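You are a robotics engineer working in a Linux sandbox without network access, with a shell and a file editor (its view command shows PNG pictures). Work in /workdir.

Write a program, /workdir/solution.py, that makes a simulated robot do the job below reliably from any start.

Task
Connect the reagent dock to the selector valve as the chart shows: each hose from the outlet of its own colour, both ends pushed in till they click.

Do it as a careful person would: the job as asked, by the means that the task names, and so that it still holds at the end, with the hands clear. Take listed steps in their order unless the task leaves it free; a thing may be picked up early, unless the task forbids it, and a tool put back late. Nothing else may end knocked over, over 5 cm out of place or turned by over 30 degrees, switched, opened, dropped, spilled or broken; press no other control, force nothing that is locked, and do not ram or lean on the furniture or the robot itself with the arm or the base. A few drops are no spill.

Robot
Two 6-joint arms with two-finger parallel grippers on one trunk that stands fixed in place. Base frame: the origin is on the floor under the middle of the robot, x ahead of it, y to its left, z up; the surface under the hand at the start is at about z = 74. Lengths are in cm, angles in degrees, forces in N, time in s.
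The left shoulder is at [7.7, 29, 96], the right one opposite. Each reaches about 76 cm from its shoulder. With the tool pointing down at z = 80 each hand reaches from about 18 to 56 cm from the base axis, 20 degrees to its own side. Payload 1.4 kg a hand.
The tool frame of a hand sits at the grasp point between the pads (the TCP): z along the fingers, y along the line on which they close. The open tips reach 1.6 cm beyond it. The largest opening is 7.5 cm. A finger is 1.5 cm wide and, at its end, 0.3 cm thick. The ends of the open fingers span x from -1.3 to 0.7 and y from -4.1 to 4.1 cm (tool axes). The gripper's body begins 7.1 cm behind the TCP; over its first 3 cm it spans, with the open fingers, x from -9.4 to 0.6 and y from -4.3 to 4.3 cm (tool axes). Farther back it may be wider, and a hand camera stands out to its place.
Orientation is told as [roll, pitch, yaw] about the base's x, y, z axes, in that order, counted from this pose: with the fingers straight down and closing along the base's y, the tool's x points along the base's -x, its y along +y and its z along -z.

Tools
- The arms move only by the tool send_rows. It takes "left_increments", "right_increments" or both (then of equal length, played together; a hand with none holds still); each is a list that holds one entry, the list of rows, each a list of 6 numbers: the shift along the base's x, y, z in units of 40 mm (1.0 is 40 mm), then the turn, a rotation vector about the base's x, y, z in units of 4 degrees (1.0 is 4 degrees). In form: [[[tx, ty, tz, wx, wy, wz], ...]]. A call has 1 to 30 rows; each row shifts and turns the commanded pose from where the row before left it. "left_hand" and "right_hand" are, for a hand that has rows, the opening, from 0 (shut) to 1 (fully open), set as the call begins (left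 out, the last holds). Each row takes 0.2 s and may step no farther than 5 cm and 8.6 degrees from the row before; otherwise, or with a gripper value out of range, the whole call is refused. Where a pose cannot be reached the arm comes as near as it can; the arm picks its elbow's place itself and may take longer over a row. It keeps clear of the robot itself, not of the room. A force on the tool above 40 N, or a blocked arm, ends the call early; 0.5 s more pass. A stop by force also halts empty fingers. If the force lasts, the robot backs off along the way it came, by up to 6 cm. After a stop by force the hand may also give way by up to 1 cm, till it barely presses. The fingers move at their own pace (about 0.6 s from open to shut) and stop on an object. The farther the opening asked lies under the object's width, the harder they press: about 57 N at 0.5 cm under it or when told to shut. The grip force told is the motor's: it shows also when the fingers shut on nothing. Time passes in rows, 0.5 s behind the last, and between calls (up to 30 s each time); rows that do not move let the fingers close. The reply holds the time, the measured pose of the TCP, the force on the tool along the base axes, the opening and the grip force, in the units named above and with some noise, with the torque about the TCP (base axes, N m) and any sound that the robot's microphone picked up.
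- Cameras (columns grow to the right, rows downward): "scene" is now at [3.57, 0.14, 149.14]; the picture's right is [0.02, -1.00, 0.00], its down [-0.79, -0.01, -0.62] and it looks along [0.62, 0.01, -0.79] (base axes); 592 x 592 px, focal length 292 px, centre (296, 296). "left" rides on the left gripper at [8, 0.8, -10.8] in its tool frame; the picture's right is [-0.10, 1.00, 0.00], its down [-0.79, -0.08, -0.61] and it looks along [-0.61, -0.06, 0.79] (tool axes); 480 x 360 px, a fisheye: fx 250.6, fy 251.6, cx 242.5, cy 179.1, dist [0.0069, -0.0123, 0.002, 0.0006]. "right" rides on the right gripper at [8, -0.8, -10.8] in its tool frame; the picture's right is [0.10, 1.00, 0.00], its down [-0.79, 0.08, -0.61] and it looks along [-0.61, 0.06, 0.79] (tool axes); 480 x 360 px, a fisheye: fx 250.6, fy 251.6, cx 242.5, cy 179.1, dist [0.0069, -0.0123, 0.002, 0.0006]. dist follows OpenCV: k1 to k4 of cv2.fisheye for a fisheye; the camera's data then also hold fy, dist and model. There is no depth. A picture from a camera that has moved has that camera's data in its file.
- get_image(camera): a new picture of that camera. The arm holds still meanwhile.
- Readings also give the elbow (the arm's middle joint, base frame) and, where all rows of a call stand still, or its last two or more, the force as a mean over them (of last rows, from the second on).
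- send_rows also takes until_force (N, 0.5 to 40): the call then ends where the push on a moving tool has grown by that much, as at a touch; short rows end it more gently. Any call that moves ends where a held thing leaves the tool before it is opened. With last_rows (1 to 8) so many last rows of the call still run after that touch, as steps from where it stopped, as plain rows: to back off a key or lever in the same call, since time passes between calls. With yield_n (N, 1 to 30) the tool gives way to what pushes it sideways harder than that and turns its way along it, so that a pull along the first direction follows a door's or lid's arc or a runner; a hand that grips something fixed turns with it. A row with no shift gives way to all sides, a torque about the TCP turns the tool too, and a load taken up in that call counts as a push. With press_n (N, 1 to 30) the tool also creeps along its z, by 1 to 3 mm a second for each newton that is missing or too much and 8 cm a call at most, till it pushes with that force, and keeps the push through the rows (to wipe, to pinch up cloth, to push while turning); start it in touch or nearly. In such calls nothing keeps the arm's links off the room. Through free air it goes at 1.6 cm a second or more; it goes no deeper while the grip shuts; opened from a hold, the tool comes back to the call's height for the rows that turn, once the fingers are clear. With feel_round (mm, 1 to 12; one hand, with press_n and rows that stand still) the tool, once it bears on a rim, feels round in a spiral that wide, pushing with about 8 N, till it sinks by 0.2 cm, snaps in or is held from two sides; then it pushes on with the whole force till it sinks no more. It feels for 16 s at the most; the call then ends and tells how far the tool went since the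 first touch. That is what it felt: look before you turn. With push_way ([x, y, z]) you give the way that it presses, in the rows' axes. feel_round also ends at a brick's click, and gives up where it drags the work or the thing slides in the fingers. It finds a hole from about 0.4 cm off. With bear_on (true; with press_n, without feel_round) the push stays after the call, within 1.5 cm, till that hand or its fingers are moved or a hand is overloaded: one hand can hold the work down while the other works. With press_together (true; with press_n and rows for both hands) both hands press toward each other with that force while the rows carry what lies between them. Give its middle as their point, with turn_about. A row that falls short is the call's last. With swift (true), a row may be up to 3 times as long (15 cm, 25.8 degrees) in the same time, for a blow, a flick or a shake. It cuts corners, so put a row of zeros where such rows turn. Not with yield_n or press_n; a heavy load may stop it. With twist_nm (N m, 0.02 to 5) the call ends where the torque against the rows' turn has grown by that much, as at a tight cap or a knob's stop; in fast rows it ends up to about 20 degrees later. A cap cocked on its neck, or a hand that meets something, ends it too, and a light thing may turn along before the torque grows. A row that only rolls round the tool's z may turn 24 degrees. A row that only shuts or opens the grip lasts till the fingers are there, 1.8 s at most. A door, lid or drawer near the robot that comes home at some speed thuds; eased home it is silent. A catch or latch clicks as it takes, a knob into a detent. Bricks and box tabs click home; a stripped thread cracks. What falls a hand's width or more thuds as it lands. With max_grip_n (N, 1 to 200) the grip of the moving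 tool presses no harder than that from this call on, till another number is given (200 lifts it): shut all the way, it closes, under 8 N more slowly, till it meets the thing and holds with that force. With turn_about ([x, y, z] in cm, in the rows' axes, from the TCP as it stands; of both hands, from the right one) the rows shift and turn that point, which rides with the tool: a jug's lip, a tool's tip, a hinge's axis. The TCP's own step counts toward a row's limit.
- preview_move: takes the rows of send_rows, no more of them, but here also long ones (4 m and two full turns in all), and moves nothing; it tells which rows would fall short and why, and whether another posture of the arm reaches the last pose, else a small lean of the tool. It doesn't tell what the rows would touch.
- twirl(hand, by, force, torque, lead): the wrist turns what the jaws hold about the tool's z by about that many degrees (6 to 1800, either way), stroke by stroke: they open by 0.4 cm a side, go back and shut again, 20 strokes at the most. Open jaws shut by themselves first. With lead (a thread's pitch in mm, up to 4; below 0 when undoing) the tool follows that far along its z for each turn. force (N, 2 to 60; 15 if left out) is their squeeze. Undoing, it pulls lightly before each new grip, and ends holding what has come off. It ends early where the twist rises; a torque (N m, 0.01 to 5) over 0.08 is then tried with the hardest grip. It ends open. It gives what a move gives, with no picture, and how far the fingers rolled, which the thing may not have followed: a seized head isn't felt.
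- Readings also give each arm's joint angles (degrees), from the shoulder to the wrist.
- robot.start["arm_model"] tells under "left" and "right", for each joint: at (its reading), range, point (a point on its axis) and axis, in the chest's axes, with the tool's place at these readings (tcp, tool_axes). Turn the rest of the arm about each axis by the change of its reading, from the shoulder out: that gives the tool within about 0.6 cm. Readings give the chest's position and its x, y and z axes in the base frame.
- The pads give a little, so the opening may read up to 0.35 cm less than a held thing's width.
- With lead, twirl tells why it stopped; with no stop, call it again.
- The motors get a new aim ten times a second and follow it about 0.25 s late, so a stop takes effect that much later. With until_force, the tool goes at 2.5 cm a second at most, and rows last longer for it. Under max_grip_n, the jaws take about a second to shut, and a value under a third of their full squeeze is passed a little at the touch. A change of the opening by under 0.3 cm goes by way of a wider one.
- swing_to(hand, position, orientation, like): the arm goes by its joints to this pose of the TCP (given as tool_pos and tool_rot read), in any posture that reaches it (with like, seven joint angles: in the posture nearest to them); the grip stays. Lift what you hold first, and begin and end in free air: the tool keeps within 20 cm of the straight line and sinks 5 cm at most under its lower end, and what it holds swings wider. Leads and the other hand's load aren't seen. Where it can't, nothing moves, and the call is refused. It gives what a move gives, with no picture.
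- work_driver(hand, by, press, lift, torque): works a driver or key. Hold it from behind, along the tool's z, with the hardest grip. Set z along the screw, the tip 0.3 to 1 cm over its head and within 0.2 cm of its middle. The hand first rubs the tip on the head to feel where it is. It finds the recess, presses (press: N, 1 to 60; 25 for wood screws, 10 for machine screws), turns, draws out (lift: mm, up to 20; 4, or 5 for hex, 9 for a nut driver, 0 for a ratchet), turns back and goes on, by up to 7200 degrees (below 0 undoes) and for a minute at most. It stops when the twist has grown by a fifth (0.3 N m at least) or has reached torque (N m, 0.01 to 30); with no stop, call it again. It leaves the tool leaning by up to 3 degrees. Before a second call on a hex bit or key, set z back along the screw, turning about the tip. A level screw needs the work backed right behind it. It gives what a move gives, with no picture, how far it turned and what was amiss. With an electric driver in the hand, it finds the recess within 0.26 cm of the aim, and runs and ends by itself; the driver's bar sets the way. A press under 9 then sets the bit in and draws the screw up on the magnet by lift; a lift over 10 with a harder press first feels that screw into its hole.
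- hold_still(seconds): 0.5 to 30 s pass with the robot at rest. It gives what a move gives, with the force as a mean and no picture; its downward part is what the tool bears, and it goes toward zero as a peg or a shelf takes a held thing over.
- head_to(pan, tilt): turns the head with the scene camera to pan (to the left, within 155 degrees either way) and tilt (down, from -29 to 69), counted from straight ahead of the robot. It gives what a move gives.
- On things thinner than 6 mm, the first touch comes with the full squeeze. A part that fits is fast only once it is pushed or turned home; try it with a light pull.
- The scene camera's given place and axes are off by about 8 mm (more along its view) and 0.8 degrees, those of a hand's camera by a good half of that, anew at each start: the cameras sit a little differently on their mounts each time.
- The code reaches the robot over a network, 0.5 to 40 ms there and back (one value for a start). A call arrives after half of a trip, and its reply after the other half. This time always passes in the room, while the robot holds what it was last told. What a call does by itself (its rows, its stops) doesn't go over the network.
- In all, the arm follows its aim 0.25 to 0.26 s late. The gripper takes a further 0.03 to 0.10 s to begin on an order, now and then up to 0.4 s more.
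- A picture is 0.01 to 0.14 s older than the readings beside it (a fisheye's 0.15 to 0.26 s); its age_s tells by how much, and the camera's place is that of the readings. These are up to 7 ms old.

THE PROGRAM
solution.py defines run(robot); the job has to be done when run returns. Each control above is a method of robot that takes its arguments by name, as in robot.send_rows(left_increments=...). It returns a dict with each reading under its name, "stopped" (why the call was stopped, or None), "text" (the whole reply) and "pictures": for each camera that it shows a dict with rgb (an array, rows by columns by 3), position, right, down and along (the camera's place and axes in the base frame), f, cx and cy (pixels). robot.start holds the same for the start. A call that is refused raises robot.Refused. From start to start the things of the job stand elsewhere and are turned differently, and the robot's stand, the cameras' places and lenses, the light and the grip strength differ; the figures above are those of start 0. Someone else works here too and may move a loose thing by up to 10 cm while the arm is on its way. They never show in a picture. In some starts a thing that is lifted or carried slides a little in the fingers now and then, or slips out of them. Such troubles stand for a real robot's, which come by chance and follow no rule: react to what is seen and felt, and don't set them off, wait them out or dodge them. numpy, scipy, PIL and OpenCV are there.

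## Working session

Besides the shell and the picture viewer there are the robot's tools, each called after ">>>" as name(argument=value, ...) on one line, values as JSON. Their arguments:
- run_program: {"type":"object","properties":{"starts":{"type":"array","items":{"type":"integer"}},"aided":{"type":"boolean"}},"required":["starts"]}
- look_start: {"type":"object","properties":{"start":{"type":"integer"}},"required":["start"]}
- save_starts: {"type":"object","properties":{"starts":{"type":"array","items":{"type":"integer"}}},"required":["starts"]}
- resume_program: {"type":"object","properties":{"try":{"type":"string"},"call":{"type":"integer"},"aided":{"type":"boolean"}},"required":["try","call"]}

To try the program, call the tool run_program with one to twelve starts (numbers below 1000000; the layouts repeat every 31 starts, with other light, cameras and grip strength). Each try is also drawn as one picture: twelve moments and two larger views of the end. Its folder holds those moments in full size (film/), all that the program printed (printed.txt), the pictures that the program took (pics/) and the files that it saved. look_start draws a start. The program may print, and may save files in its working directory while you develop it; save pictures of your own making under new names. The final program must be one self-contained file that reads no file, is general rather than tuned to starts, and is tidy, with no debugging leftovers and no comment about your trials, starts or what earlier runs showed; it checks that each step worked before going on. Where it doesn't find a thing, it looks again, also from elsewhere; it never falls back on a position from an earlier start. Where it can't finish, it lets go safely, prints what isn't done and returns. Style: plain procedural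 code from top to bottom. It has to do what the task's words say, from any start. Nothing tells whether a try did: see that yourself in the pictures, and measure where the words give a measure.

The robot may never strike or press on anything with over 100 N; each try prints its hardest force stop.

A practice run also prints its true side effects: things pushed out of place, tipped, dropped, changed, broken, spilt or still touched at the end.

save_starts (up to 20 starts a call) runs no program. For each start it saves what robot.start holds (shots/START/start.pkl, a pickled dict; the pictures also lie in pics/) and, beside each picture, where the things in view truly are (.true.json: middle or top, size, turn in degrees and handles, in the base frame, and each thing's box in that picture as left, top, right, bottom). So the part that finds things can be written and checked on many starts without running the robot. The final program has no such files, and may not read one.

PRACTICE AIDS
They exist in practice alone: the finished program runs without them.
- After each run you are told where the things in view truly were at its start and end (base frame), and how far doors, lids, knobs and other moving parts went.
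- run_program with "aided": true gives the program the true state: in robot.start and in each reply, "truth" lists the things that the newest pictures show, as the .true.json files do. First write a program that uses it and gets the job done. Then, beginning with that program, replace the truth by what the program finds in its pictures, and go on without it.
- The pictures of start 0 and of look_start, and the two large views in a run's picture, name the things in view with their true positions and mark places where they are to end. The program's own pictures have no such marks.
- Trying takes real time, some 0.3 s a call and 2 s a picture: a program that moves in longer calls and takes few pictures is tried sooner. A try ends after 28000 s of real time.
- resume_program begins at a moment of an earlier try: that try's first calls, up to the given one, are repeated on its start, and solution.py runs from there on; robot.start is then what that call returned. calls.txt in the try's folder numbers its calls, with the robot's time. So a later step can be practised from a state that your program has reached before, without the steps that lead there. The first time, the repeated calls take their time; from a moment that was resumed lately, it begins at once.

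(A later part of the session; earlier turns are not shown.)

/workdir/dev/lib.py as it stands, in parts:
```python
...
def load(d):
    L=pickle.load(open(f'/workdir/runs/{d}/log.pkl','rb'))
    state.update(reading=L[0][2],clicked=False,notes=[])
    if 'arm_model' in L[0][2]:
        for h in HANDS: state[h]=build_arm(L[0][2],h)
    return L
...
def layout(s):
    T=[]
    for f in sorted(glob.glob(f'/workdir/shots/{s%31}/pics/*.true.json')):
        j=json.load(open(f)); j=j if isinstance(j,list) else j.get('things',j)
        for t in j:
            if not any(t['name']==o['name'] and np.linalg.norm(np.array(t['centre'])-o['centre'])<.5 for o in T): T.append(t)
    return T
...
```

```bash
cd /workdir; cat dev/parts/40_act.py dev/parts/dbg.py
```

```text
# ---------------------------------------------------------------- taking and laying down

def holds(hand):
    return 0.9 < gap(hand) < 1.5


def look_for(picture, coupling, reach):
    """Finds a lying coupling in a hand's picture, within so far of where it is expected. None if it is not there."""
    middle = coupling["middle"]
    found = find_couplings(picture, picture["share"][coupling["colour"]], middle - reach - 5.0, middle + reach + 5.0,
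                           middle[2], 0.15)
    for near in sorted(found, key=lambda near: np.linalg.norm(near["middle"] - middle)):
        if np.linalg.norm(near["middle"] - middle) < reach:
            if reach < 2.0 and abs(wrap(near["heading"] - coupling["heading"])) > 90.0:
                near["heading"] += 180.0
            fitted = fit_coupling(picture, coupling["colour"], near["middle"], near["heading"])
            dbg('  look', fitted and (fitted['middle'], round(fitted['heading'])), 'score', near['score'], near['sure'], 'agree', state['fit'][1], 'true', truth(coupling['colour'] + ' coupling', middle))  # DBG
            if fitted and (reach > 2.0 or abs(wrap(fitted["heading"] - coupling["heading"])) < 25.0):
                return dict(coupling, **fitted)
    return None


def finger_room(picture, coupling, side):
    """How far from the coupling's axis a finger may come down on this side without taking in a neighbour."""
    along, across = np.mgrid[-1.6:1.5:0.2, 0.9:2.25:0.1]
    places = (coupling["middle"] - 0.4 * UP + along[..., None] * level(coupling["heading"])
              + side * across[..., None] * level(coupling["heading"] + 90.0))
    others = sum(sample(picture["share"][colour], to_pixels(picture, places))
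                 for colour in COLOURS if colour != coupling["colour"])
    taken = across[0][(others > 0.5).sum(0) > 1]
    return float(np.clip(taken.min() - 0.55, 1.0, 1.6)) if len(taken) else 1.6


def sight_coupling(coupling, grip):
    """Looks at a lying coupling from a little above and behind, where the fingers do not hide it."""
    hand = grip["hand"]
    place, axes, out = grip_pose(coupling, grip)
    back = -unit(axes[:, 0] * [1, 1, 0])
    view = place + 7.0 * out + grip["tilt"] / 9.0 * back
    if np.linalg.norm(tool_pose(hand)[0] - view) > 15.0:
        sweep_to(hand, view + (CLEAR - view[2]) * UP, axes, **{hand + "_hand": 0.45})
    for further in (0.0, 2.5):
        go(hand, view + further * (out + back), axes, rest=3)
        picture = photo(hand)
        seen = look_for(picture, coupling, 5.0)
        if seen:
            return seen, picture
    raise Trouble("the %s coupling is not where it was" % coupling["colour"])


def take(coupling, grip):
    """Pinches a lying coupling. Returns the coupling as it lies in the shut fingers."""
    hand, colour = grip["hand"], coupling["colour"]
    seen, picture = sight_coupling(coupling, grip)
    if abs(wrap(seen["heading"] - coupling["heading"])) > 12.0:
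        coupling = dict(coupling, heading=seen["heading"])
        if not can_grip(coupling, grip):
            state["notes"].append(coupling)
            raise Trouble("the %s coupling does not lie as it seemed to" % colour)
        if abs(wrap(seen["heading"] - heading_of(tool_pose(hand)[1][:, 0]) - 180.0 * grip["flip"])) > 35.0:
            go(hand, tool_pose(hand)[0] + (CLEAR - tool_pose(hand)[0][2]) * UP, tool_pose(hand)[1], rest=0)
            sweep_to(hand, tool_pose(hand)[0], grip_pose(coupling, grip)[1])
            seen, picture = sight_coupling(coupling, grip)
    for attempt in range(3):
        rooms = [finger_room(picture, seen, side) for side in (1.0, -1.0)]
        aside = (rooms[0] - rooms[1]) / 2.0 * level(seen["heading"] + 90.0)
        dbg('  rooms', rooms)  # DBG
        place, axes, out = grip_pose(seen, grip)
        go(hand, place + aside + 4.0 * out, axes, rest=0, **{hand + "_hand": sum(rooms) / 7.5})
        settle(hand, place + aside + 2.3 * out, axes, 0.35)
        seen = look_for(photo(hand), seen, 1.9) or seen
        place, axes, out = grip_pose(seen, grip)
        place = place + aside + (0.9 * np.tan(np.radians(abs(grip["lean"]))) - 0.15) * out
        if np.linalg.norm(np.cross(place - tool_pose(hand)[0], out)) > min(rooms) - RADIUS - 0.1:
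            settle(hand, place + 1.9 * out, axes, 0.25)
        touch_down(hand, place, axes, out)
        play({hand: []}, 2)
        there = look_for(photo(hand), seen, 1.9)
        off = grip_pose(there or seen, grip)[0] + aside - tool_pose(hand)[0]
        height, along, across = -off @ out, abs(off @ level(seen["heading"])), abs(off @ axes[:, 1])
        dbg('  off', height, along, across, bool(there))  # DBG
        if (height < 0.75 + 0.03 * abs(grip["lean"]) + 0.3 * attempt and across < 0.8
                and along < (0.45 if grip["tilt"] == GRIP_TILT else 0.8) and (there or attempt)):
            break
        go(hand, tool_pose(hand)[0] + 3.0 * out, axes, rest=0)
        if height > 2.0 or attempt == 2:
            state["notes"].append(dict(coupling, bumps=coupling.get("bumps", 0) + (height > 2.0)))
            raise Trouble("the fingers do not get down round the %s coupling" % colour)
        seen, picture = sight_coupling(there or seen, grip)
    play({hand: []}, 5, **{hand + "_hand": 0.0})
    seen = look_for(photo(hand), dict(there or seen, middle=(there or seen)["middle"] + aside), 1.9) if holds(hand) else None
    dbg('  gap', gap(hand))  # DBG
    if not seen:
        raise Trouble("the fingers did not get the %s coupling" % colour)
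    return seen


def lay_down(hand, grip, spot, hold):
    """Lays the held coupling, whose middle is at hold (tool axes), on the table and lets go."""
    _, axes, out = grip_pose(spot, grip)
    place = spot["middle"] - axes @ hold
    go(hand, place + 2.5 * UP, axes, step=2.5, rest=0)
    touch_down(hand, place, axes, UP)
    play({hand: []}, 3, **{hand + "_hand": 0.36})
    go(hand, tool_pose(hand)[0] + 4.0 * out, axes, step=2.0, rest=0)


def shift(coupling, grip, spot):
    """Draws a coupling that lies badly to a better spot."""
    hand = grip["hand"]
    seen = take(coupling, grip)
    place, axes = tool_pose(hand)
    go(hand, place + 2.5 * UP, axes, step=1.5, rest=0)
    spot = dict(spot, middle=spot["middle"] + seen["middle"] - coupling["middle"])
    lay_down(hand, grip, spot, axes.T @ (seen["middle"] - place))


# ---------------------------------------------------------------- plugging

def nose_place(hand, nose):
    place, axes = tool_pose(hand)
    return place + axes @ nose


def sight_port(hand, device, index, yaw, nose):
    """Brings the nose just over a port, looking ever closer. Returns the port and the tilt as the hand has them."""
    ports, tilt = ports_of(device) + device.setdefault("bias", {}).get(hand, 0.0), np.eye(3)
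    sweep_to(hand, *plug_pose(ports[index] - 8.0 * level(yaw) + 8.0 * UP, yaw, nose, tilt, GRIP_TILT - 82.0))
    for back, rise, dip in ((5.5, 6.0, 8.0), (6.5, 8.0, 14.0), (4.0, 6.5, 18.0)):
        go(hand, *plug_pose(ports[index] - back * level(yaw) + rise * UP, yaw, nose, tilt, GRIP_TILT - 90.0 + dip), rest=3)
        seen = locate_ports(photo(hand), device, ports, tilt, 1.0)
        dbg('  wide', seen and (seen[0][index], turn_vector(seen[1])), state.get('fit', [0, 0])[:2])  # DBG
        if seen:
            break
    else:
        raise Trouble("the ports of the %s cannot be made out" % device["name"])
    ports, tilt = seen
    device["bias"][hand] = ports[index] - ports_of(device)[index]
    for back, rise, scope in ((2.5, 3.5, 0.35), (0.7, 1.7, 0.15)):
        settle(hand, *plug_pose(ports[index] - back * level(yaw) + rise * UP, yaw, nose, tilt), 0.15 * back + 0.1)
        seen = locate_ports(photo(hand), device, ports, tilt, scope)
        dbg('  near', seen and (seen[0][index], turn_vector(seen[1])), state.get('fit', [0, 0])[:2], 'nose', nose_place(hand, nose), 'true', truth(state['colour'] + ' coupling', ports[index]))  # DBG
        if seen:
            ports, tilt = seen
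    return ports[index], tilt


def feel_for_hole(hand, port, yaw, nose, tilt):
    """Slides the nose forward over the place of a port under a light push. True once it has dropped in."""
    ahead, side = level(yaw), level(yaw + 90.0)
    start = port - 0.75 * ahead
    go(hand, *plug_pose(nose_place(hand, nose) * [1, 1, 0] + (port[2] + 0.9) * UP, yaw, nose, tilt), step=1.0, rest=0)
    settle(hand, *plug_pose(start + 0.5 * UP, yaw, nose, tilt), 0.3)
    q, lead, top = posture(hand), np.zeros(2), -np.inf
    for step, along in enumerate(np.r_[0.0, np.arange(0.0, 1.7, 0.2), 1.6, 1.6]):
        place = start + (along + lead[0]) * ahead + lead[1] * side - 0.1 * UP
        wanted, _ = inverse(hand, *plug_pose(place, yaw, nose, tilt), q)
        aim, push = with_lead(hand, q, [wanted])[0], push_lead(hand, wanted, -4.0 * UP, nose)
        play({hand: [aim + push] if step else [aim + 0.3 * push, aim + 0.65 * push, aim + push]}, 1)
        q, off = wanted, nose_place(hand, nose) - start
        lead = np.clip(lead + 0.6 * np.array([along - off @ ahead, -off @ side]), [-0.3, -0.8], [1.5, 0.8])
        top = max(top, off[2])
        dbg('    feel', along, np.array([off @ ahead - .75, off @ side, off[2]]), truth(state['colour'] + ' coupling', port), lead)  # DBG
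        if off[2] < top - 0.22 or along - off @ ahead > 1.0:
            return True
        if off @ ahead > 1.35:
            break
    return False


def push_home(hand, yaw, nose, tilt):
    """Pushes the coupling down its port till it clicks, and takes the push off again."""
    place, axes = plug_pose(nose_place(hand, nose), yaw, nose, tilt)
    q, _ = inverse(hand, place, axes, posture(hand))
    push = push_lead(hand, q, -11.0 * UP, nose)
    led, led_axes, _ = forward(hand, q + push)
    push *= min(1.0, 9.5 / np.linalg.norm(led - place), 17.0 / np.linalg.norm(turn_vector(led_axes @ axes.T)))
    play({hand: [q + part * push for part in (0.6, 0.8, 1.0)]}, 1)
    for force in (21.0, 28.0):
        if not state["clicked"]:
            take_reply(state["robot"].send_rows(**{hand + "_increments": [[[0.0] * 6] * 8]},
                                                press_n=force, push_way=[0.0, 0.0, -1.0]))
            dbg('    push', nose_place(hand, nose), state['reading'][hand + '_force'], truth(state['colour'] + ' coupling', place), extra())  # DBG
            if state["reading"]["stopped"]:
                break
    while not state["reading"]["stopped"]:
        # A stop at a touch takes the whole push off: the commanded pose comes to lie where the tool is.
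        take_reply(state["robot"].send_rows(**{hand + "_increments": [[[0.0, 0.0, -0.1, 0.0, 0.0, 0.0]] * 10]},
                                            until_force=0.5))
    state[hand]["aim"] = posture(hand)
    dbg('    ease', nose_place(hand, nose), state['reading'][hand + '_force'], truth(state['colour'] + ' coupling', place))  # DBG


def let_go(hand):
    """Opens the fingers and backs them away from a plugged coupling."""
    play({hand: []}, 3, **{hand + "_hand": 0.36})
    place, axes = tool_pose(hand)
    go(hand, place - 6.0 * axes[:, 2] + UP, axes, step=2.0, rest=0)


def plug(coupling, grip, name):
    """Takes a coupling from the table and pushes it into its port till it clicks."""
    hand, colour, device = grip["hand"], coupling["colour"], state["devices"][name]
    index, yaw = device["port"][colour], plug_yaw(hand, name, colour)
    seen = take(coupling, grip)
    place, axes = tool_pose(hand)
    along = np.array([np.cos(np.radians(GRIP_TILT)), 0.0, np.sin(np.radians(GRIP_TILT))])
    nose = axes.T @ (seen["middle"] + (BODY / 2 + NOSE) * level(seen["heading"]) - place)
    dbg('  held', axes.T @ (seen['middle'] - place), 'ahead', (seen['middle'] - place) @ level(seen['heading']), 'below', (place - seen['middle'])[2], 'nose', nose, 'gap', gap(hand))  # DBG
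    if not 0.25 < (nose - FINGERTIP) @ along - NOSE < 1.5:
        raise Trouble("the %s coupling sits badly in the fingers" % colour)
    toward = unit((ports_of(device)[index] - place) * [0, 1, 0])
    lifted = place + (CLEAR - place[2]) * UP + 2.0 * toward
    go(hand, place + 3.0 * UP, axes, step=1.5, rest=0)
    go(hand, lifted, axes, rest=0)
    arm, state["clicked"] = state[hand], False
    across = np.array([level(yaw), level(yaw + 90.0)])
    for offsets in ((0.0, 0.27, -0.27), (0.0, -0.5, 0.5, -0.2, 0.2)):
        port, tilt = sight_port(hand, device, index, yaw, nose)
        for offset in offsets:
            if not holds(hand):
                raise Trouble("the %s coupling has slipped out" % colour)
            if feel_for_hole(hand, port + (arm["port_miss"] + [0.0, offset]) @ across, yaw, nose, tilt):
                miss = across @ (nose_place(hand, nose) - port)
                push_home(hand, yaw, nose, tilt)
            if state["clicked"]:
                arm["plugged"] += 1
                arm["port_miss"] += (np.clip(miss, -0.7, 0.7) - arm["port_miss"]) / (arm["plugged"] + 0.3)
                dbg('  plugged', miss, arm['port_miss'])  # DBG
                state["open"][colour].remove(name)
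                let_go(hand)
                return
        go(hand, *plug_pose(nose_place(hand, nose) + 3.0 * UP, yaw, nose, tilt), step=1.5)
    raise Trouble("the %s coupling did not click into the %s" % (colour, name))


def recover(hand, coupling, picture):
    """After a failed step: lays down what the hand still holds, and opens it."""
    place, axes = tool_pose(hand)
    if holds(hand) and place[2] > TABLE + 4.0:
        go(hand, place + max(CLEAR - place[2], 0.0) * UP, axes, rest=0)
        for spot in free_spots(coupling, picture):
            grip = dict(hand=hand, tilt=GRIP_TILT, flip=False, lean=0.0)
            if can_grip(spot, grip):
                down, down_axes, _ = grip_pose(spot, grip)
                sweep_to(hand, down + (CLEAR - down[2]) * UP, down_axes)
                lay_down(hand, grip, spot, down_axes.T @ (spot["middle"] - down))
                return
    play({hand: [posture(hand)]}, 3, **{hand + "_hand": 0.4})


# ---------------------------------------------------------------- the job

def get_ready():
    """Learns where the hands' cameras really sit, and takes both hands aside."""
    for hand in HANDS:
        state[hand] = build_arm(state["robot"].start, hand)
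    unknown = list(HANDS)
    for pitch in (-65.0, -50.0, -35.0):
        play({hand: line_to(hand, np.array([42.0, 22.0 * SIDE[hand], 110.0]), tool_axes(0, pitch, 0), posture(hand))
              for hand in HANDS}, 4, left_hand=0.0, right_hand=0.0)
        backgrounds = {hand: photo(hand) for hand in unknown}
        play({hand: [] for hand in HANDS}, 6, left_hand=1.0, right_hand=1.0)
        for hand, background in backgrounds.items():
            moved = camera_shift(hand, background)
            dbg('camera shift', hand, moved)  # DBG
            if moved is not None:
                state[hand]["camera_shift"] = moved
                unknown.remove(hand)
        if not unknown:
            break
    play({hand: line_to(hand, PARK[hand], tool_axes(0, PARK_PITCH, 0), posture(hand)) for hand in HANDS}, 2,
         left_hand=0.45, right_hand=0.45)


def survey():
    """Finds the dock, the valve and each colour's two ports. False if it cannot."""
    for pan, tilt in ((0, 52), (8, 44), (-8, 58), (16, 50), (-16, 50)):
        take_reply(state["robot"].head_to(pan=pan, tilt=tilt))
        picture = photo("scene")
        dock, valve = find_device(picture, "dock"), find_device(picture, "valve")
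        if dock and valve:
            dock["port"], valve["port"] = outlet_colours(picture, dock), read_chart(picture, dock)
            dbg('survey', dock, valve)  # DBG
            if dock["port"] and valve["port"]:
                state["devices"] = dict(dock=dock, valve=valve)
                return True
    return False


def connect_one():
    """Looks at the table and does the next step. False if it sees nothing that it could do."""
    picture = photo("scene")
    for step in next_steps(picture):
        coupling, name, grip = step["coupling"], step["name"], step["grip"]
        moving = None if grip else plan_shift(coupling, name, picture)
        dbg('STEP', coupling['colour'], name, coupling['middle'], coupling['heading'], grip, moving and (moving[0], moving[1]['middle'], moving[1]['heading']), 'true', truth(coupling['colour'] + ' coupling', coupling['middle']))  # DBG
        state['colour'] = coupling['colour']  # DBG
        if not grip and not moving:
            continue
        hand = (grip or moving[0])["hand"]
        try:
            if grip:
                plug(coupling, grip, name)
            else:
                shift(coupling, *moving)
        except Trouble as trouble:
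            print("Trying again:", trouble)
            dbg('TROUBLE', trouble)  # DBG
            state["failures"][coupling["colour"]] += 1
            recover(hand, coupling, picture)
        park(hand)
        dump()  # DBG
        return True
    return False


def run(robot):
    robot = Spy(robot)  # DBG
    state.update(robot=robot, reading=robot.start, clicked=False, notes=[], failures=dict.fromkeys(COLOURS, 0),
                 open={colour: list(DEVICES) for colour in COLOURS})
    try:  # DBG
        work()  # DBG
    finally:  # DBG
        dbg('END', state['open'], state['failures']); dump()  # DBG


def work():  # DBG
    get_ready()
    if not survey():
        print("Not done: the dock, the valve or the chart could not be made out.")
        return
    for _ in range(STEPS):
        if not any(state["open"].values()) or not connect_one():
            break
    photo('scene')  # DBG
    for colour, names in state["open"].items():
        for name in names:
            print("Not done: the %s hose is not in the %s." % (colour, name))

import pickle as _pk, time as _tm, os as _os
LOG = []
REPLAY = None
_T0 = _tm.time()
def dbg(*a):
    with open('dbg.txt', 'a') as f:
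        with np.printoptions(precision=2, suppress=True, linewidth=250):
            print('%4d %5.0f %6.1f' % (len(LOG)-1, _tm.time()-_T0, state.get('reading', {}).get('t', 0)), *[round(float(x),2) if isinstance(x,(float,np.floating)) else x for x in a], file=f)
class Spy:
    def __init__(s, robot):
        s.r = robot; s.Refused = robot.Refused; s.old = []
        if REPLAY: s.old = _pk.load(open('/workdir/%s/log.pkl' % REPLAY[0], 'rb'))[:REPLAY[1]+1]
        s.start = s.old[0][2] if s.old else robot.start
        LOG.append(('start', {}, s.start)); s.truth = s.start.get('truth', [])
    def __getattr__(s, name):
        def call(**kw):
            if len(LOG) < len(s.old):
                n, kw, r = s.old[len(LOG)]
                assert n == name, (n, name, len(LOG))
            else:
                r = getattr(s.r, name)(**kw)
            LOG.append((name, kw, r)); s.truth = r.get('truth', [])
            return r
        return call
def truth(name, near):
    ts = sorted([t for t in state['robot'].truth if t['name']==name], key=lambda t: np.linalg.norm(np.array(t['centre'])-near))
    return (ts[0]['centre'], ts[0]['yaw'], ts[0]['tilt']) if ts else None
def dump(): _pk.dump(LOG, open('log.pkl', 'wb'))
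def extra(): return [l for l in state['reading']['text'].split('\n') if not l.startswith(('left_','right_','left j','right j','chest','head','t:'))]
```

```bash
cd /workdir; cat dev/sm.sh dev/tr.py dev/pk.py dev/lib.py; ls runs/022_start7 runs/022_start7/film | head -40; ls shots | head -50
```

```text
#!/bin/bash
# short log
for d in "$@"; do echo == $d; grep -E "STEP|TROUBLE|held|END|shift|refused" runs/$d/dbg.txt | sed -E "s/'hand': //; s/'tilt': //; s/'flip': //; s/'lean': //; s/, 'cost'[^}]*//; s/array//g; s/np.float64//g; s/([0-9]\.[0-9][0-9])[0-9]+/\1/g; s/ +/ /g; s/ahead/a/; s/below/b/; s/nose.*gap/g/; s/held \[[^]]*\]/held/" | cut -c1-190; done
# tr.py run from to : calls with pose, force, device truth
import sys,pickle,numpy as np
np.set_printoptions(precision=1,suppress=True,linewidth=200)
L=pickle.load(open(f'/workdir/runs/{sys.argv[1]}/log.pkl','rb'))
if len(sys.argv)==2:
    last={}
    for i,(n,k,r) in enumerate(L):
        for t in r.get('truth',[]):
            if 'dock' in t['name'] or 'valve' in t['name']:
                v=np.r_[t['centre'][:2],t['yaw']/3]
                if t['name'] not in last or np.abs(v-last[t['name']]).max()>.6: print(f"{i}:{t['name'][-5:]}{t['centre'][:2]}{t['yaw']:.0f}",end=' '); last[t['name']]=v
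        if r.get('stopped') and 'changed' not in r['stopped']: print(f"[{i} {r['stopped'][15:75].split('):')[0][-11:]} {r['stopped'].split('): ')[1].replace('the force on the tool passed its limit at','')[:14]}]",end=' ')
    print()
else:
    for i in range(int(sys.argv[2]),int(sys.argv[3])+1):
        n,k,r=L[i]
        if n=='send_rows':
            h='left' if 'left_increments' in k else 'right'
            print(i,h[0],len(k[h+'_increments'][0]),np.array(r[h+'_tool_pos']),np.array(r[h+'_tool_rot']),np.array(r[h+'_force']),r[h+'_finger_gap'],(r['stopped'] or '')[11:60])
        else: print(i,n,k.get('camera',''))
# pk.py cols scale run:call ...   montage of logged pictures
import sys,pickle,cv2,numpy as np
cols,sc=int(sys.argv[1]),float(sys.argv[2]); ims=[]; C={}
for a in sys.argv[3:]:
    if ':' in a: d,a=a.split(':')
    if d not in C: C={d:pickle.load(open(f'/workdir/runs/{d}/log.pkl','rb'))}
    i=int(a)
    while C[d][i][0]!='get_image': i-=1
    n,k,r=C[d][i]; im=r['pictures'][k['camera']]['rgb'][...,::-1]
    if k['camera']=='scene': im=cv2.resize(im[215:455,116:436],(480,360),interpolation=cv2.INTER_CUBIC)
    im=cv2.resize((255*(im/255.)**.7).astype(np.uint8),None,fx=sc,fy=sc,interpolation=cv2.INTER_CUBIC)
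    cv2.putText(im,f'{d[4:]} {i} {k["camera"]}',(4,14),0,.5,(0,255,255),1); ims.append(im)
while len(ims)%cols: ims.append(0*ims[0])
cv2.imwrite('/workdir/v/a.png',np.vstack([np.hstack(ims[i:i+cols]) for i in range(0,len(ims),cols)]))
import pickle,sys,glob,os
for _f in sorted(glob.glob('/workdir/dev/parts/[0-9]*.py')): exec(compile(open(_f).read(),_f,'exec'))
np.set_printoptions(precision=2,suppress=True,linewidth=220)
def load(d):
    L=pickle.load(open(f'/workdir/runs/{d}/log.pkl','rb'))
    state.update(reading=L[0][2],clicked=False,notes=[])
    if 'arm_model' in L[0][2]:
        for h in HANDS: state[h]=build_arm(L[0][2],h)
    return L
import json
def layout(s):
    T=[]
    for f in sorted(glob.glob(f'/workdir/shots/{s%31}/pics/*.true.json')):
        j=json.load(open(f)); j=j if isinstance(j,list) else j.get('things',j)
        for t in j:
            if not any(t['name']==o['name'] and np.linalg.norm(np.array(t['centre'])-o['centre'])<.5 for o in T): T.append(t)
    return T
class Fake:
    def __init__(s,pic): s.pic=pic
    def get_image(s,camera): return {'pictures':{camera:s.pic}}
def pics(L):
    for i,(n,k,r) in enumerate(L):
        if 'left_tool_pos' in r: state['reading']=r
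        if n=='get_image':
            state['robot']=Fake(r['pictures'][k['camera']]); yield i,k['camera']
def draw(p,sc=2,g=.7):
    a=cv2.resize((255*(p['rgb'][...,::-1]/255.)**g).astype(np.uint8),None,fx=sc,fy=sc,interpolation=cv2.INTER_CUBIC)
    if 'fit' in state:
        for q,k in zip(*state['fit'][3:]): cv2.circle(a,tuple(int(v) for v in (q+.5)*sc),1,(0,255,255) if k else (0,0,255),-1)
    return a
def sheet(ims,cols,f='/workdir/v/a.png'):
    ims=list(ims)
    while len(ims)%cols: ims.append(0*ims[0])
    cv2.imwrite(f,np.vstack([np.hstack(ims[i:i+cols]) for i in range(0,len(ims),cols)]))
def dbg(*a): pass
def truth(*a): return None
runs/022_start7:
calls.txt
dbg.txt
film
film.png
log.pkl
pics
printed.txt
solution.py

runs/022_start7/film:
00_0s.png
01_84s.png
02_250s.png
03_472s.png
04_638s.png
05_855s.png
06_1134s.png
07_1241s.png
08_1448s.png
09_1593s.png
10_1789s.png
11_1843s.png
0
1
10
11
12
13
14
15
16
17
18
19
2
20
21
22
23
24
25
26
27
28
29
3
30
4
5
6
7
8
9
```

View /workdir/start0/pics/000_scene.png

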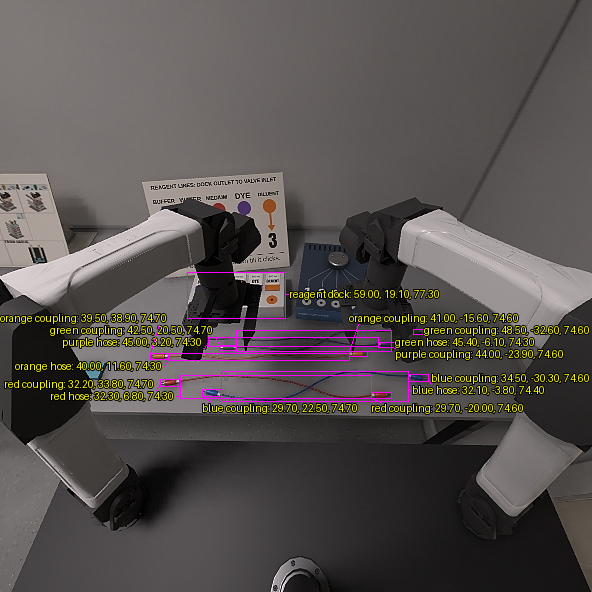

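```bash
cd /workdir; for s in 7 13 18; do dev/sm.sh 022_start$s | head -22; python3 dev/tr.py 022_start$s | cut -c1-600; done
```

```text
== 022_start7
 5 13 5.8 camera shift left [-0.1 -0.39 0.07]
 6 14 5.8 camera shift right [-0.02 0.22 -0.48]
 10 28 9.6 STEP purple dock [50.95 51.5 74.7 ] 78.07 None ({'left', 0.0, True, 10.0}, ([35.2, 50.2, 74.7]), 133.40) true ([50.3, 50.3, 74.7], -7.0, 90)
 37 89 48.5 STEP green valve [ 42.95 -22.25 74.7 ] -83.65 {'right', 27.0, False, 0.0} None true ([42.3, -21.7, 74.6], 2.0, 90)
 50 110 67.1 held a 0.49 b 0.93 g 1.19
 80 185 105.1 STEP green dock [40.2 32. 74.7] 90.96 {'left', 27.0, False, 0.0} None true ([39.8, 31.5, 74.6], -179.0, 90)
 94 212 124.4 held a 0.37 b 0.88 g 1.2
 116 287 153.0 TROUBLE the arm was stopped: stopped in row 4 (left hand): the arm was blocked; the commanded pose is now the measured one
 128 333 175.7 STEP green dock [41.95 34.5 74.7 ] 89.94 {'left', 27.0, False, 0.0} None true ([41.5, 33.9, 74.6], -179.0, 90)
 141 357 194.4 held a 0.75 b 1.06 g 1.23
 171 444 228.8 TROUBLE the arm was stopped: stopped in row 4 (left hand): the arm was blocked; the commanded pose is now the measured one
 183 478 249.9 STEP green dock [41.45 39. 74.7 ] 91.02 {'left', 27.0, False, 0.0} None true ([40.9, 38.2, 74.6], -176.0, 90)
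 196 499 268.1 held a 0.51 b 0.96 g 1.19
 228 608 305.9 TROUBLE the arm was stopped: stopped in row 4 (left hand): the arm was blocked; the commanded pose is now the measured one
 240 650 326.4 STEP purple dock [35.95 49.5 74.7 ] 145.94 None ({'left', 0.0, False, 0.0}, ([32.2, 50.2, 74.7]), 150.63) true ([35.6, 48.5, 74.7], -127.0, 90)
 265 699 356.9 STEP purple dock [33.7 49.5 74.7] 154.18 {'left', 27.0, False, -8.0} None true ([33.4, 48.6, 74.8], 78.0, 86)
 280 727 376.2 held a 0.49 b 0.89 g 1.21
 283 748 381.9 TROUBLE the arm was stopped: stopped in row 13 (left hand): the force on the tool passed its limit at 57 N (the readings are from after the stop); the commanded pose is now th
 296 804 399.1 STEP purple dock [28.7 54.5 74.7] 126.54 {'left', 27.0, False, 0.0} None true ([28.8, 53.5, 74.7], -151.0, 90)
 309 826 415.3 held a 0.48 b 0.83 g 1.22
 318 877 428.9 TROUBLE the ports of the dock cannot be made out
0: dock[53.7, 29.6]-86 3:valve[62.1, -0.6]-95 [116  (left hand the arm was bl] [171  (left hand the arm was bl] [228  (left hand the arm was bl] 282: dock[52.9, 29.2]-82 283: dock[51.7, 28.0]-74 [283  (left hand  57 N (the rea] 312: dock[51.3, 27.7]-72 [834  (left hand  40 N (the rea] [843  (left hand  40 N (the rea] [854  (left hand  42 N (the rea] [1118  (left hand  40 N (the rea] [1124  (left hand the arm was bl] 
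== 022_start13
 5 12 6.2 camera shift left [ 0.6 -0.37 -0.03]
 6 14 6.2 camera shift right [ 1.01 0.42 -1.39]
 10 30 10.0 STEP purple dock [47.8 49.5 74.7] -123.42 None ({'left', 0.0, False, 0.0}, ([35.8, 47.6, 74.7]), -126.56) true ([48.4, 48.9, 74.7], -10.0, 92)
 13 41 21.7 TROUBLE the purple coupling does not lie as it seemed to
 18 59 28.7 STEP purple dock [47.8 49.5 74.7] 87.85 None ({'left', 0.0, True, 0.0}, ([32.8, 51.6, 74.7]), 112.19) true ([48.4, 48.9, 74.7], -10.0, 92)
 66 173 85.8 STEP purple dock [33.8 49.5 74.7] 150.11 None ({'left', 0.0, False, 0.0}, ([30.8, 51.6, 74.7]), 149.11) true ([34.2, 49.8, 74.7], 63.0, 89)
 91 233 116.2 STEP green valve [ 39.8 -19.25 74.7 ] -81.76 {'right', 27.0, False, 0.0} None true ([40.1, -19.0, 74.6], 3.0, 90)
 105 257 135.1 held a 0.38 b 0.85 g 1.19
 133 343 170.2 STEP green dock [37.05 32.75 74.7 ] 85.22 {'left', 27.0, False, 0.0} None true ([37.6, 33.2, 74.7], 179.0, 90)
 148 383 190.8 held a 0.27 b 1.21 g 1.21
 174 470 225.2 STEP purple dock [32.05 50.75 74.7 ] 147.96 {'left', 27.0, False, -8.0} None true ([32.5, 51.1, 74.7], 60.0, 89)
 187 490 240.8 held a 0.71 b 0.97 g 1.21
 190 520 246.9 TROUBLE the arm was stopped: stopped in row 14 (left hand): the force on the tool passed its limit at 40 N (the readings are from after the stop); the commanded pose is now th
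 202 569 263.7 STEP blue valve [ 31.8 -10.5 74.7] -86.94 {'right', 27.0, False, 0.0} None true ([32.0, -10.2, 74.7], 0.0, 90)
 216 593 283.2 held a 0.38 b 0.79 g 1.24
 245 718 319.2 STEP blue dock [42.55 39.75 74.7 ] 92.27 None None true ([32.1, 44.3, 74.6], -1.0, 90)
 245 735 319.2 STEP purple dock [29.3 51.25 74.7 ] 59.29 None ({'left', 0.0, True, 0.0}, ([24.8, 49.6, 74.7]), 92.30) true ([29.4, 50.4, 75.9], 65.0, 111)
 283 863 381.7 STEP blue dock [42.55 39.75 74.7 ] 92.34 None None true ([32.1, 44.3, 74.6], -1.0, 90)
 283 863 381.7 STEP orange dock [37.8 44.75 74.7 ] 72.87 {'left', 27.0, False, 15.0} None true ([38.6, 45.0, 74.6], -12.0, 90)
 294 889 396.9 TROUBLE the fingers do not get down round the orange coupling
 299 901 403.8 STEP blue dock [42.55 39.75 74.7 ] 92.3 None None true ([32.1, 44.3, 74.6], 0.0, 90)
0: dock[51.6, 30.5]-90 2:valve[60.4, 1.3]-92 64: dock[51.2, 30.4]-88 190: dock[48.0, 28.4]-71 [190  (left hand  40 N (the rea] [1020  (left hand  40 N (the rea] 
== 022_start18
 5 12 5.7 camera shift left [ 0.57 -0.2 0.09]
 6 15 5.7 camera shift right [ 0.34 0.23 -0.45]
 10 34 9.5 STEP purple dock [49.45 45.75 74.7 ] 76.58 None ({'left', 0.0, True, 0.0}, ([35.2, 46.2, 74.7]), 107.60) true ([49.1, 44.3, 74.6], -5.0, 90)
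 35 101 46.1 STEP purple dock [37.2 44.5 74.7] 148.72 None ({'left', 0.0, False, 0.0}, ([32.2, 46.2, 74.7]), 151.96) true ([36.7, 43.3, 74.7], 68.0, 88)
 60 149 77.2 STEP purple dock [34.45 45. 74.7 ] 154.88 None ({'left', 0.0, False, 0.0}, ([32.2, 46.2, 74.7]), 154.45) true ([34.1, 43.8, 74.7], 70.0, 86)
 84 208 107.5 STEP purple dock [34.7 45.5 74.7] 154.48 None ({'left', 0.0, False, 0.0}, ([32.2, 46.2, 74.7]), 155.93) true ([34.3, 44.4, 74.7], 70.0, 86)
 109 260 138.5 STEP purple dock [34.45 45.5 74.7 ] 156.58 None ({'left', 0.0, False, 0.0}, ([31.2, 46.2, 74.7]), 158.61) true ([34.2, 44.2, 74.7], 72.0, 87)
 133 315 169.1 STEP purple dock [34.2 45.25 74.7 ] 155.62 None ({'left', 0.0, False, 0.0}, ([31.2, 46.2, 74.7]), 156.79) true ([33.9, 44.1, 74.7], 72.0, 87)
 158 374 200.4 STEP green valve [ 37.45 -26.75 74.7 ] -88.88 {'right', 27.0, False, 0.0} None true ([37.7, -27.8, 74.6], -2.0, 90)
 171 402 218.0 held a 0.72 b 0.82 g 1.17
 196 481 250.4 STEP green dock [39.2 26. 74.7] 87.07 {'left', 27.0, False, 0.0} None true ([39.2, 24.9, 74.6], 176.0, 90)
 209 502 268.6 held a 0.31 b 1.08 g 1.18
 261 659 331.8 STEP purple dock [33.95 45. 74.7 ] 157.55 None ({'left', 0.0, False, 0.0}, ([31.2, 46.2, 74.7]), 157.36) true ([33.6, 43.8, 74.7], 72.0, 87)
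 286 714 363.6 STEP purple dock [33.95 45.25 74.7 ] 155.46 {'left', 27.0, False, 8.0} None true ([33.5, 44.1, 74.7], 70.0, 87)
 299 736 380.3 held a 0.57 b 1.21 g 1.22
 302 761 386.2 TROUBLE the arm was stopped: stopped in row 14 (left hand): the force on the tool passed its limit at 64 N (the readings are from after the stop); the commanded pose is now th
 312 831 402.1 END {'blue': ['dock', 'valve'], 'green': [], 'red': ['dock', 'valve'], 'purple': ['dock', 'valve'], 'orange': ['dock', 'valve']} {'blue': 0, 'green': 0, 'red': 0, 'purple': 1,
0: dock[53.2, 24.8]-85 3:valve[60.7, -6.2]-98 301: dock[52.5, 24.5]-82 302: dock[49.3, 21.8]-61 [302  (left hand  64 N (the rea] [312  (left hand the held thing] 
```

```bash
cd /workdir; cat > /tmp/l.py <<'E'
exec(open('/workdir/dev/lib.py').read())
for s in range(31):
    T=layout(s)
    d=[t for t in T if 'dock' in t['name']]; v=[t for t in T if 'valve' in t['name']]
    print(s,'dock',d and (d[0]['centre'][:2],d[0]['yaw']),'valve',v and (v[0]['centre'][:2],v[0]['yaw']), ' '.join('%s(%.0f,%.0f,%.1f)'%(t['name'][0],*t['centre']) for t in sorted(T,key=lambda t:-t['centre'][0]) if 'coupling' in t['name'] and t['centre'][0]>42))
print([t for t in layout(7) if 'dock' in t['name'] or 'valve' in t['name'] or 'purple' in t['name']])
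E
python3 /tmp/l.py
```

```text
0 dock ([59.0, 19.1], -88.0) valve [] g(48,-33,74.6) p(45,30,74.7) p(44,-24,74.6) g(42,20,74.7)
1 dock ([58.6, 21.4], -87.0) valve [] p(47,32,74.7) p(47,-22,74.6) g(44,30,74.7) g(44,-24,74.6) o(43,-30,74.7)
2 dock ([52.8, 16.1], -96.0) valve [] p(42,27,74.7) p(42,-27,74.6)
3 dock ([52.6, 18.0], -86.0) valve [] g(44,-34,74.6)
4 dock ([52.7, 29.8], -86.0) valve [] 
5 dock ([52.3, 14.9], -93.0) valve [] g(43,-40,74.6)
6 dock ([52.9, 24.4], -96.0) valve [] g(46,-27,74.6)
7 dock ([53.7, 29.6], -86.0) valve [] p(50,50,74.7) p(47,-4,74.6) g(42,-22,74.6)
8 dock ([58.2, 19.0], -85.0) valve [] p(48,28,74.7) p(47,-27,74.6) o(45,40,74.7) o(45,-15,74.6) g(43,20,74.7)
9 dock ([52.0, 25.6], -91.0) valve [] p(44,-20,74.6) p(42,34,74.7)
10 dock ([57.8, 30.1], -88.0) valve [] p(50,50,74.7) p(46,-5,74.6) b(46,51,74.6) g(45,33,74.7) g(45,-22,74.6)
11 dock ([53.3, 25.4], -88.0) valve [] p(43,42,74.7) p(42,-12,74.6)
12 dock ([58.7, 19.4], -92.0) valve [] g(51,-28,74.6) p(48,27,74.7) p(47,-28,74.6) g(45,25,74.7)
13 dock ([51.6, 30.5], -90.0) valve [] p(48,49,74.7) p(43,-5,74.6)
14 dock ([58.1, 20.2], -89.0) valve [] p(50,39,74.7) p(46,-15,74.6) g(44,30,74.7) g(44,-24,74.6)
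15 dock ([53.3, 13.8], -85.0) valve [] p(46,34,74.7)
16 dock ([52.4, 26.5], -92.0) valve [] g(47,-25,74.6)
17 dock ([53.9, 24.3], -91.0) valve [] p(44,33,74.7) p(44,-22,74.6)
18 dock ([53.2, 24.8], -85.0) valve [] p(49,44,74.6) p(42,-10,74.6)
19 dock ([57.4, 15.8], -94.0) valve [] p(46,27,74.7) p(45,-27,74.6) g(43,-34,74.6) g(42,21,74.7)
20 dock ([52.9, 20.8], -86.0) valve [] p(42,-26,74.6) p(42,28,74.7)
21 dock ([52.3, 23.6], -88.0) valve [] g(48,45,74.7)
22 dock ([53.5, 24.2], -86.0) valve [] p(46,-27,74.6) o(45,46,74.7) b(43,-6,74.6) p(42,27,74.7)
23 dock ([58.2, 20.4], -85.0) valve [] p(52,-25,74.6) p(47,30,74.7) g(44,30,74.6) g(44,-24,74.6)
24 dock ([58.4, 29.2], -94.0) valve [] p(48,38,74.7) p(48,-17,74.6) b(43,54,74.7) g(43,32,74.7)
25 dock ([52.4, 25.1], -92.0) valve [] g(43,-25,74.6) p(43,-17,74.6)
26 dock ([58.5, 21.4], -92.0) valve [] p(47,22,74.7) g(44,30,74.7) g(44,-24,74.7) o(44,-34,74.6) b(43,-18,75.1)
27 dock ([58.4, 17.7], -88.0) valve [] p(46,20,74.7) o(46,43,74.7) g(44,-24,74.6) g(44,30,74.7)
28 dock ([53.2, 26.6], -89.0) valve [] p(43,-9,74.6)
29 dock [] valve [] p(49,-23,74.7) g(48,-36,74.6) p(45,32,74.6) g(44,18,74.7)
30 dock ([58.3, 30.3], -88.0) valve [] b(48,-21,74.6) p(47,47,74.7) p(47,-7,74.6) g(44,35,74.6)
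[{'name': 'purple hose', 'centre': [46.4, 23.3, 74.3], 'corners': [[50.0, 48.0, 74.7], [46.3, -1.3, 74.6], [46.3, -1.3, 74.6], [50.0, 48.0, 74.7]], 'top_z': 74.7, 'box': [122, 135, 378, 151]}, {'name': 'purple coupling', 'centre': [50.3, 50.3, 74.7], 'size': [1.4, 1.4, 4.9], 'yaw': -7.0, 'tilt': 90, 'foot_top_z': [73.7, 75.6], 'box': [378, 145, 398, 154]}, {'name': 'purple coupling', 'centre': [46.8, -3.5, 74.6], 'size': [1.4, 1.4, 4.9], 'yaw': 12.0, 'tilt': 90, 'foot_top_z': [73.7, 75.6], 'box': [105, 148, 124, 158]}, {'name': 'reagent dock', 'centre': [53.7, 29.6, 77.3], 'size': [28.0, 13.5, 6.7], 'yaw': -86.0, 'tilt': 0, 'foot_top_z': [74.0, 80.7], 'box': [203, 128, 370, 219]}]
```

```bash
cd /workdir; python3 - <<'E'
import pickle
for d in ('022_start18','022_start7','022_start13'):
    L=pickle.load(open(f'runs/{d}/log.pkl','rb'))
    print(d,[(i,k['camera'][0]) for i,(n,k,r) in enumerate(L[:70]) if n=='get_image'])
E
python3 dev/pk.py 2 1.6 022_start18:10 13 35 39
```

```text
022_start18 [(2, 'l'), (3, 'r'), (5, 'l'), (6, 'r'), (9, 's'), (10, 's'), (13, 'l'), (17, 'l'), (22, 'l'), (24, 'l'), (35, 's'), (38, 'l'), (41, 'l'), (46, 'l'), (48, 'l'), (60, 's'), (63, 'l'), (66, 'l')]
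022_start7 [(2, 'l'), (3, 'r'), (5, 'l'), (6, 'r'), (9, 's'), (10, 's'), (13, 'l'), (17, 'l'), (22, 'l'), (24, 'l'), (37, 's'), (40, 'r'), (43, 'r'), (48, 'r'), (50, 'r'), (55, 'r'), (58, 'r'), (61, 'r')]
022_start13 [(2, 'l'), (3, 'r'), (5, 'l'), (6, 'r'), (9, 's'), (10, 's'), (13, 'l'), (18, 's'), (21, 'l'), (24, 'l'), (29, 'l'), (32, 'l'), (35, 'l'), (41, 'l'), (44, 'l'), (48, 'l'), (53, 'l'), (55, 'l'), (66, 's'), (69, 'l')]
```

View /workdir/v/a.png

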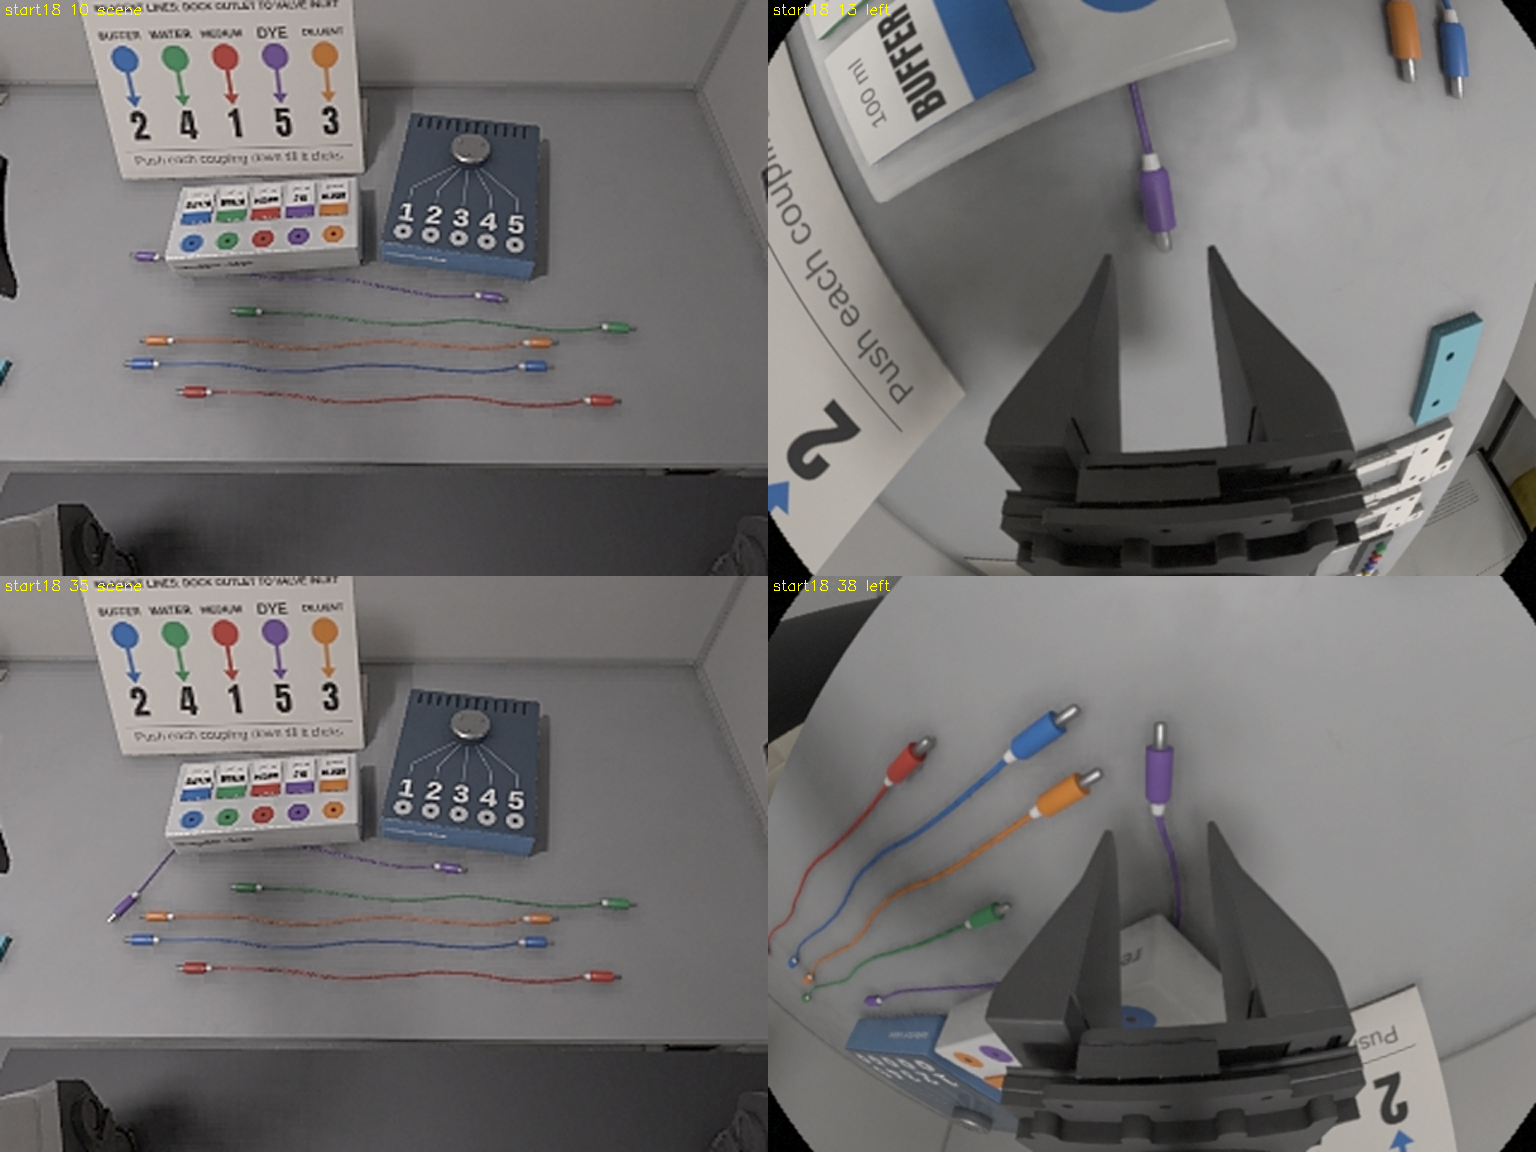

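```bash
cd /workdir; python3 - <<'E'
import pickle,cv2,numpy as np
L=pickle.load(open('runs/022_start18/log.pkl','rb'))
for i,(n,k,r) in enumerate(L):
    for t in r.get('truth',[]):
        if 'dock' in t['name'] and i in (0,13,38,63,87,112,300,301,302): print(i,t['centre'],t['yaw'],t['tilt'],t['foot_top_z'])
    for t in r.get('truth',[]):
        if 'purple hose' in t['name'] and i in (0,10,35,60,84,109,286,300,302): print(i,t)
ims=[]
for i in (38,63,87,112,41,66):
    while L[i][0]!='get_image': i-=1
    im=L[i][2]['pictures'][L[i][1]['camera']]['rgb'][...,::-1]
    im=(255*(im/255.)**.55).astype(np.uint8)
    ims.append(cv2.resize(im[150:310,120:340],None,fx=2.4,fy=2.4,interpolation=cv2.INTER_CUBIC))
cv2.imwrite('v/a.png',np.vstack([np.hstack(ims[:3]),np.hstack(ims[3:])]))
E
python3 - <<'E'
exec(open('/workdir/dev/lib.py').read())
for s in (0,4,7,13,18,21,15,10):
    print(s,[(t['centre'],t['tilt'],t['foot_top_z']) for t in layout(s) if 'dock' in t['name']])
E
```

```text
0 [53.2, 24.8, 77.3] -85.0 0 [74.0, 80.7]
0 {'name': 'purple hose', 'centre': [45.6, 17.3, 74.3], 'corners': [[48.9, 42.1, 74.6], [42.7, -7.5, 74.6], [42.7, -7.5, 74.6], [48.9, 42.1, 74.6]], 'top_z': 74.6}
10 {'name': 'purple hose', 'centre': [45.6, 17.3, 74.3], 'corners': [[48.9, 42.1, 74.6], [42.7, -7.5, 74.6], [42.7, -7.5, 74.6], [48.9, 42.1, 74.6]], 'top_z': 74.6}
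13 [53.2, 24.8, 77.3] -85.0 0 [74.0, 80.7]
35 {'name': 'purple hose', 'centre': [45.7, 22.7, 74.3], 'corners': [[47.3, 38.3, 74.2], [38.6, 42.1, 74.8], [43.5, -1.4, 74.6], [43.5, -1.4, 74.6]], 'top_z': 74.8}
60 {'name': 'purple hose', 'centre': [45.4, 25.0, 74.3], 'corners': [[46.8, 38.9, 74.2], [36.1, 42.7, 74.9], [43.8, 1.2, 74.6], [43.8, 1.2, 74.6]], 'top_z': 74.9}
84 {'name': 'purple hose', 'centre': [45.4, 25.2, 74.3], 'corners': [[46.4, 39.3, 74.2], [36.3, 43.3, 74.9], [43.8, 1.3, 74.6], [43.8, 1.3, 74.6]], 'top_z': 74.9}
109 {'name': 'purple hose', 'centre': [45.4, 25.2, 74.3], 'corners': [[46.4, 39.3, 74.2], [36.2, 43.2, 74.8], [43.8, 1.4, 74.6], [43.8, 1.4, 74.6]], 'top_z': 74.8}
286 {'name': 'purple hose', 'centre': [45.2, 25.5, 74.3], 'corners': [[46.2, 39.2, 74.2], [35.5, 43.0, 74.9], [43.9, 1.8, 74.6], [43.9, 1.8, 74.6]], 'top_z': 74.9}
300 {'name': 'purple hose', 'centre': [45.3, 25.5, 74.7], 'corners': [[46.5, 38.7, 74.3], [36.2, 43.3, 78.2], [43.9, 1.8, 74.6], [43.9, 1.8, 74.6]], 'top_z': 78.2}
301 [52.5, 24.5, 77.4] -82.0 0 [74.0, 80.7]
302 [49.3, 21.8, 77.3] -61.0 0 [74.0, 80.7]
302 {'name': 'purple hose', 'centre': [41.9, 23.6, 77.7], 'corners': [[39.1, 32.7, 74.4], [36.8, 33.0, 77.2], [46.0, 4.5, 74.6], [46.0, 4.5, 74.6]], 'top_z': 89.4}
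0 [([59.0, 19.1, 77.3], 0, [74.0, 80.7])]
4 [([52.7, 29.8, 77.3], 0, [74.0, 80.7])]
7 [([53.7, 29.6, 77.3], 0, [74.0, 80.7])]
13 [([51.6, 30.5, 77.3], 0, [74.0, 80.7])]
18 [([53.2, 24.8, 77.3], 0, [74.0, 80.7])]
21 [([52.3, 23.6, 77.3], 0, [74.0, 80.7])]
15 [([53.3, 13.8, 77.3], 0, [74.0, 80.7])]
10 [([57.8, 30.1, 77.3], 0, [74.0, 80.7])]
```

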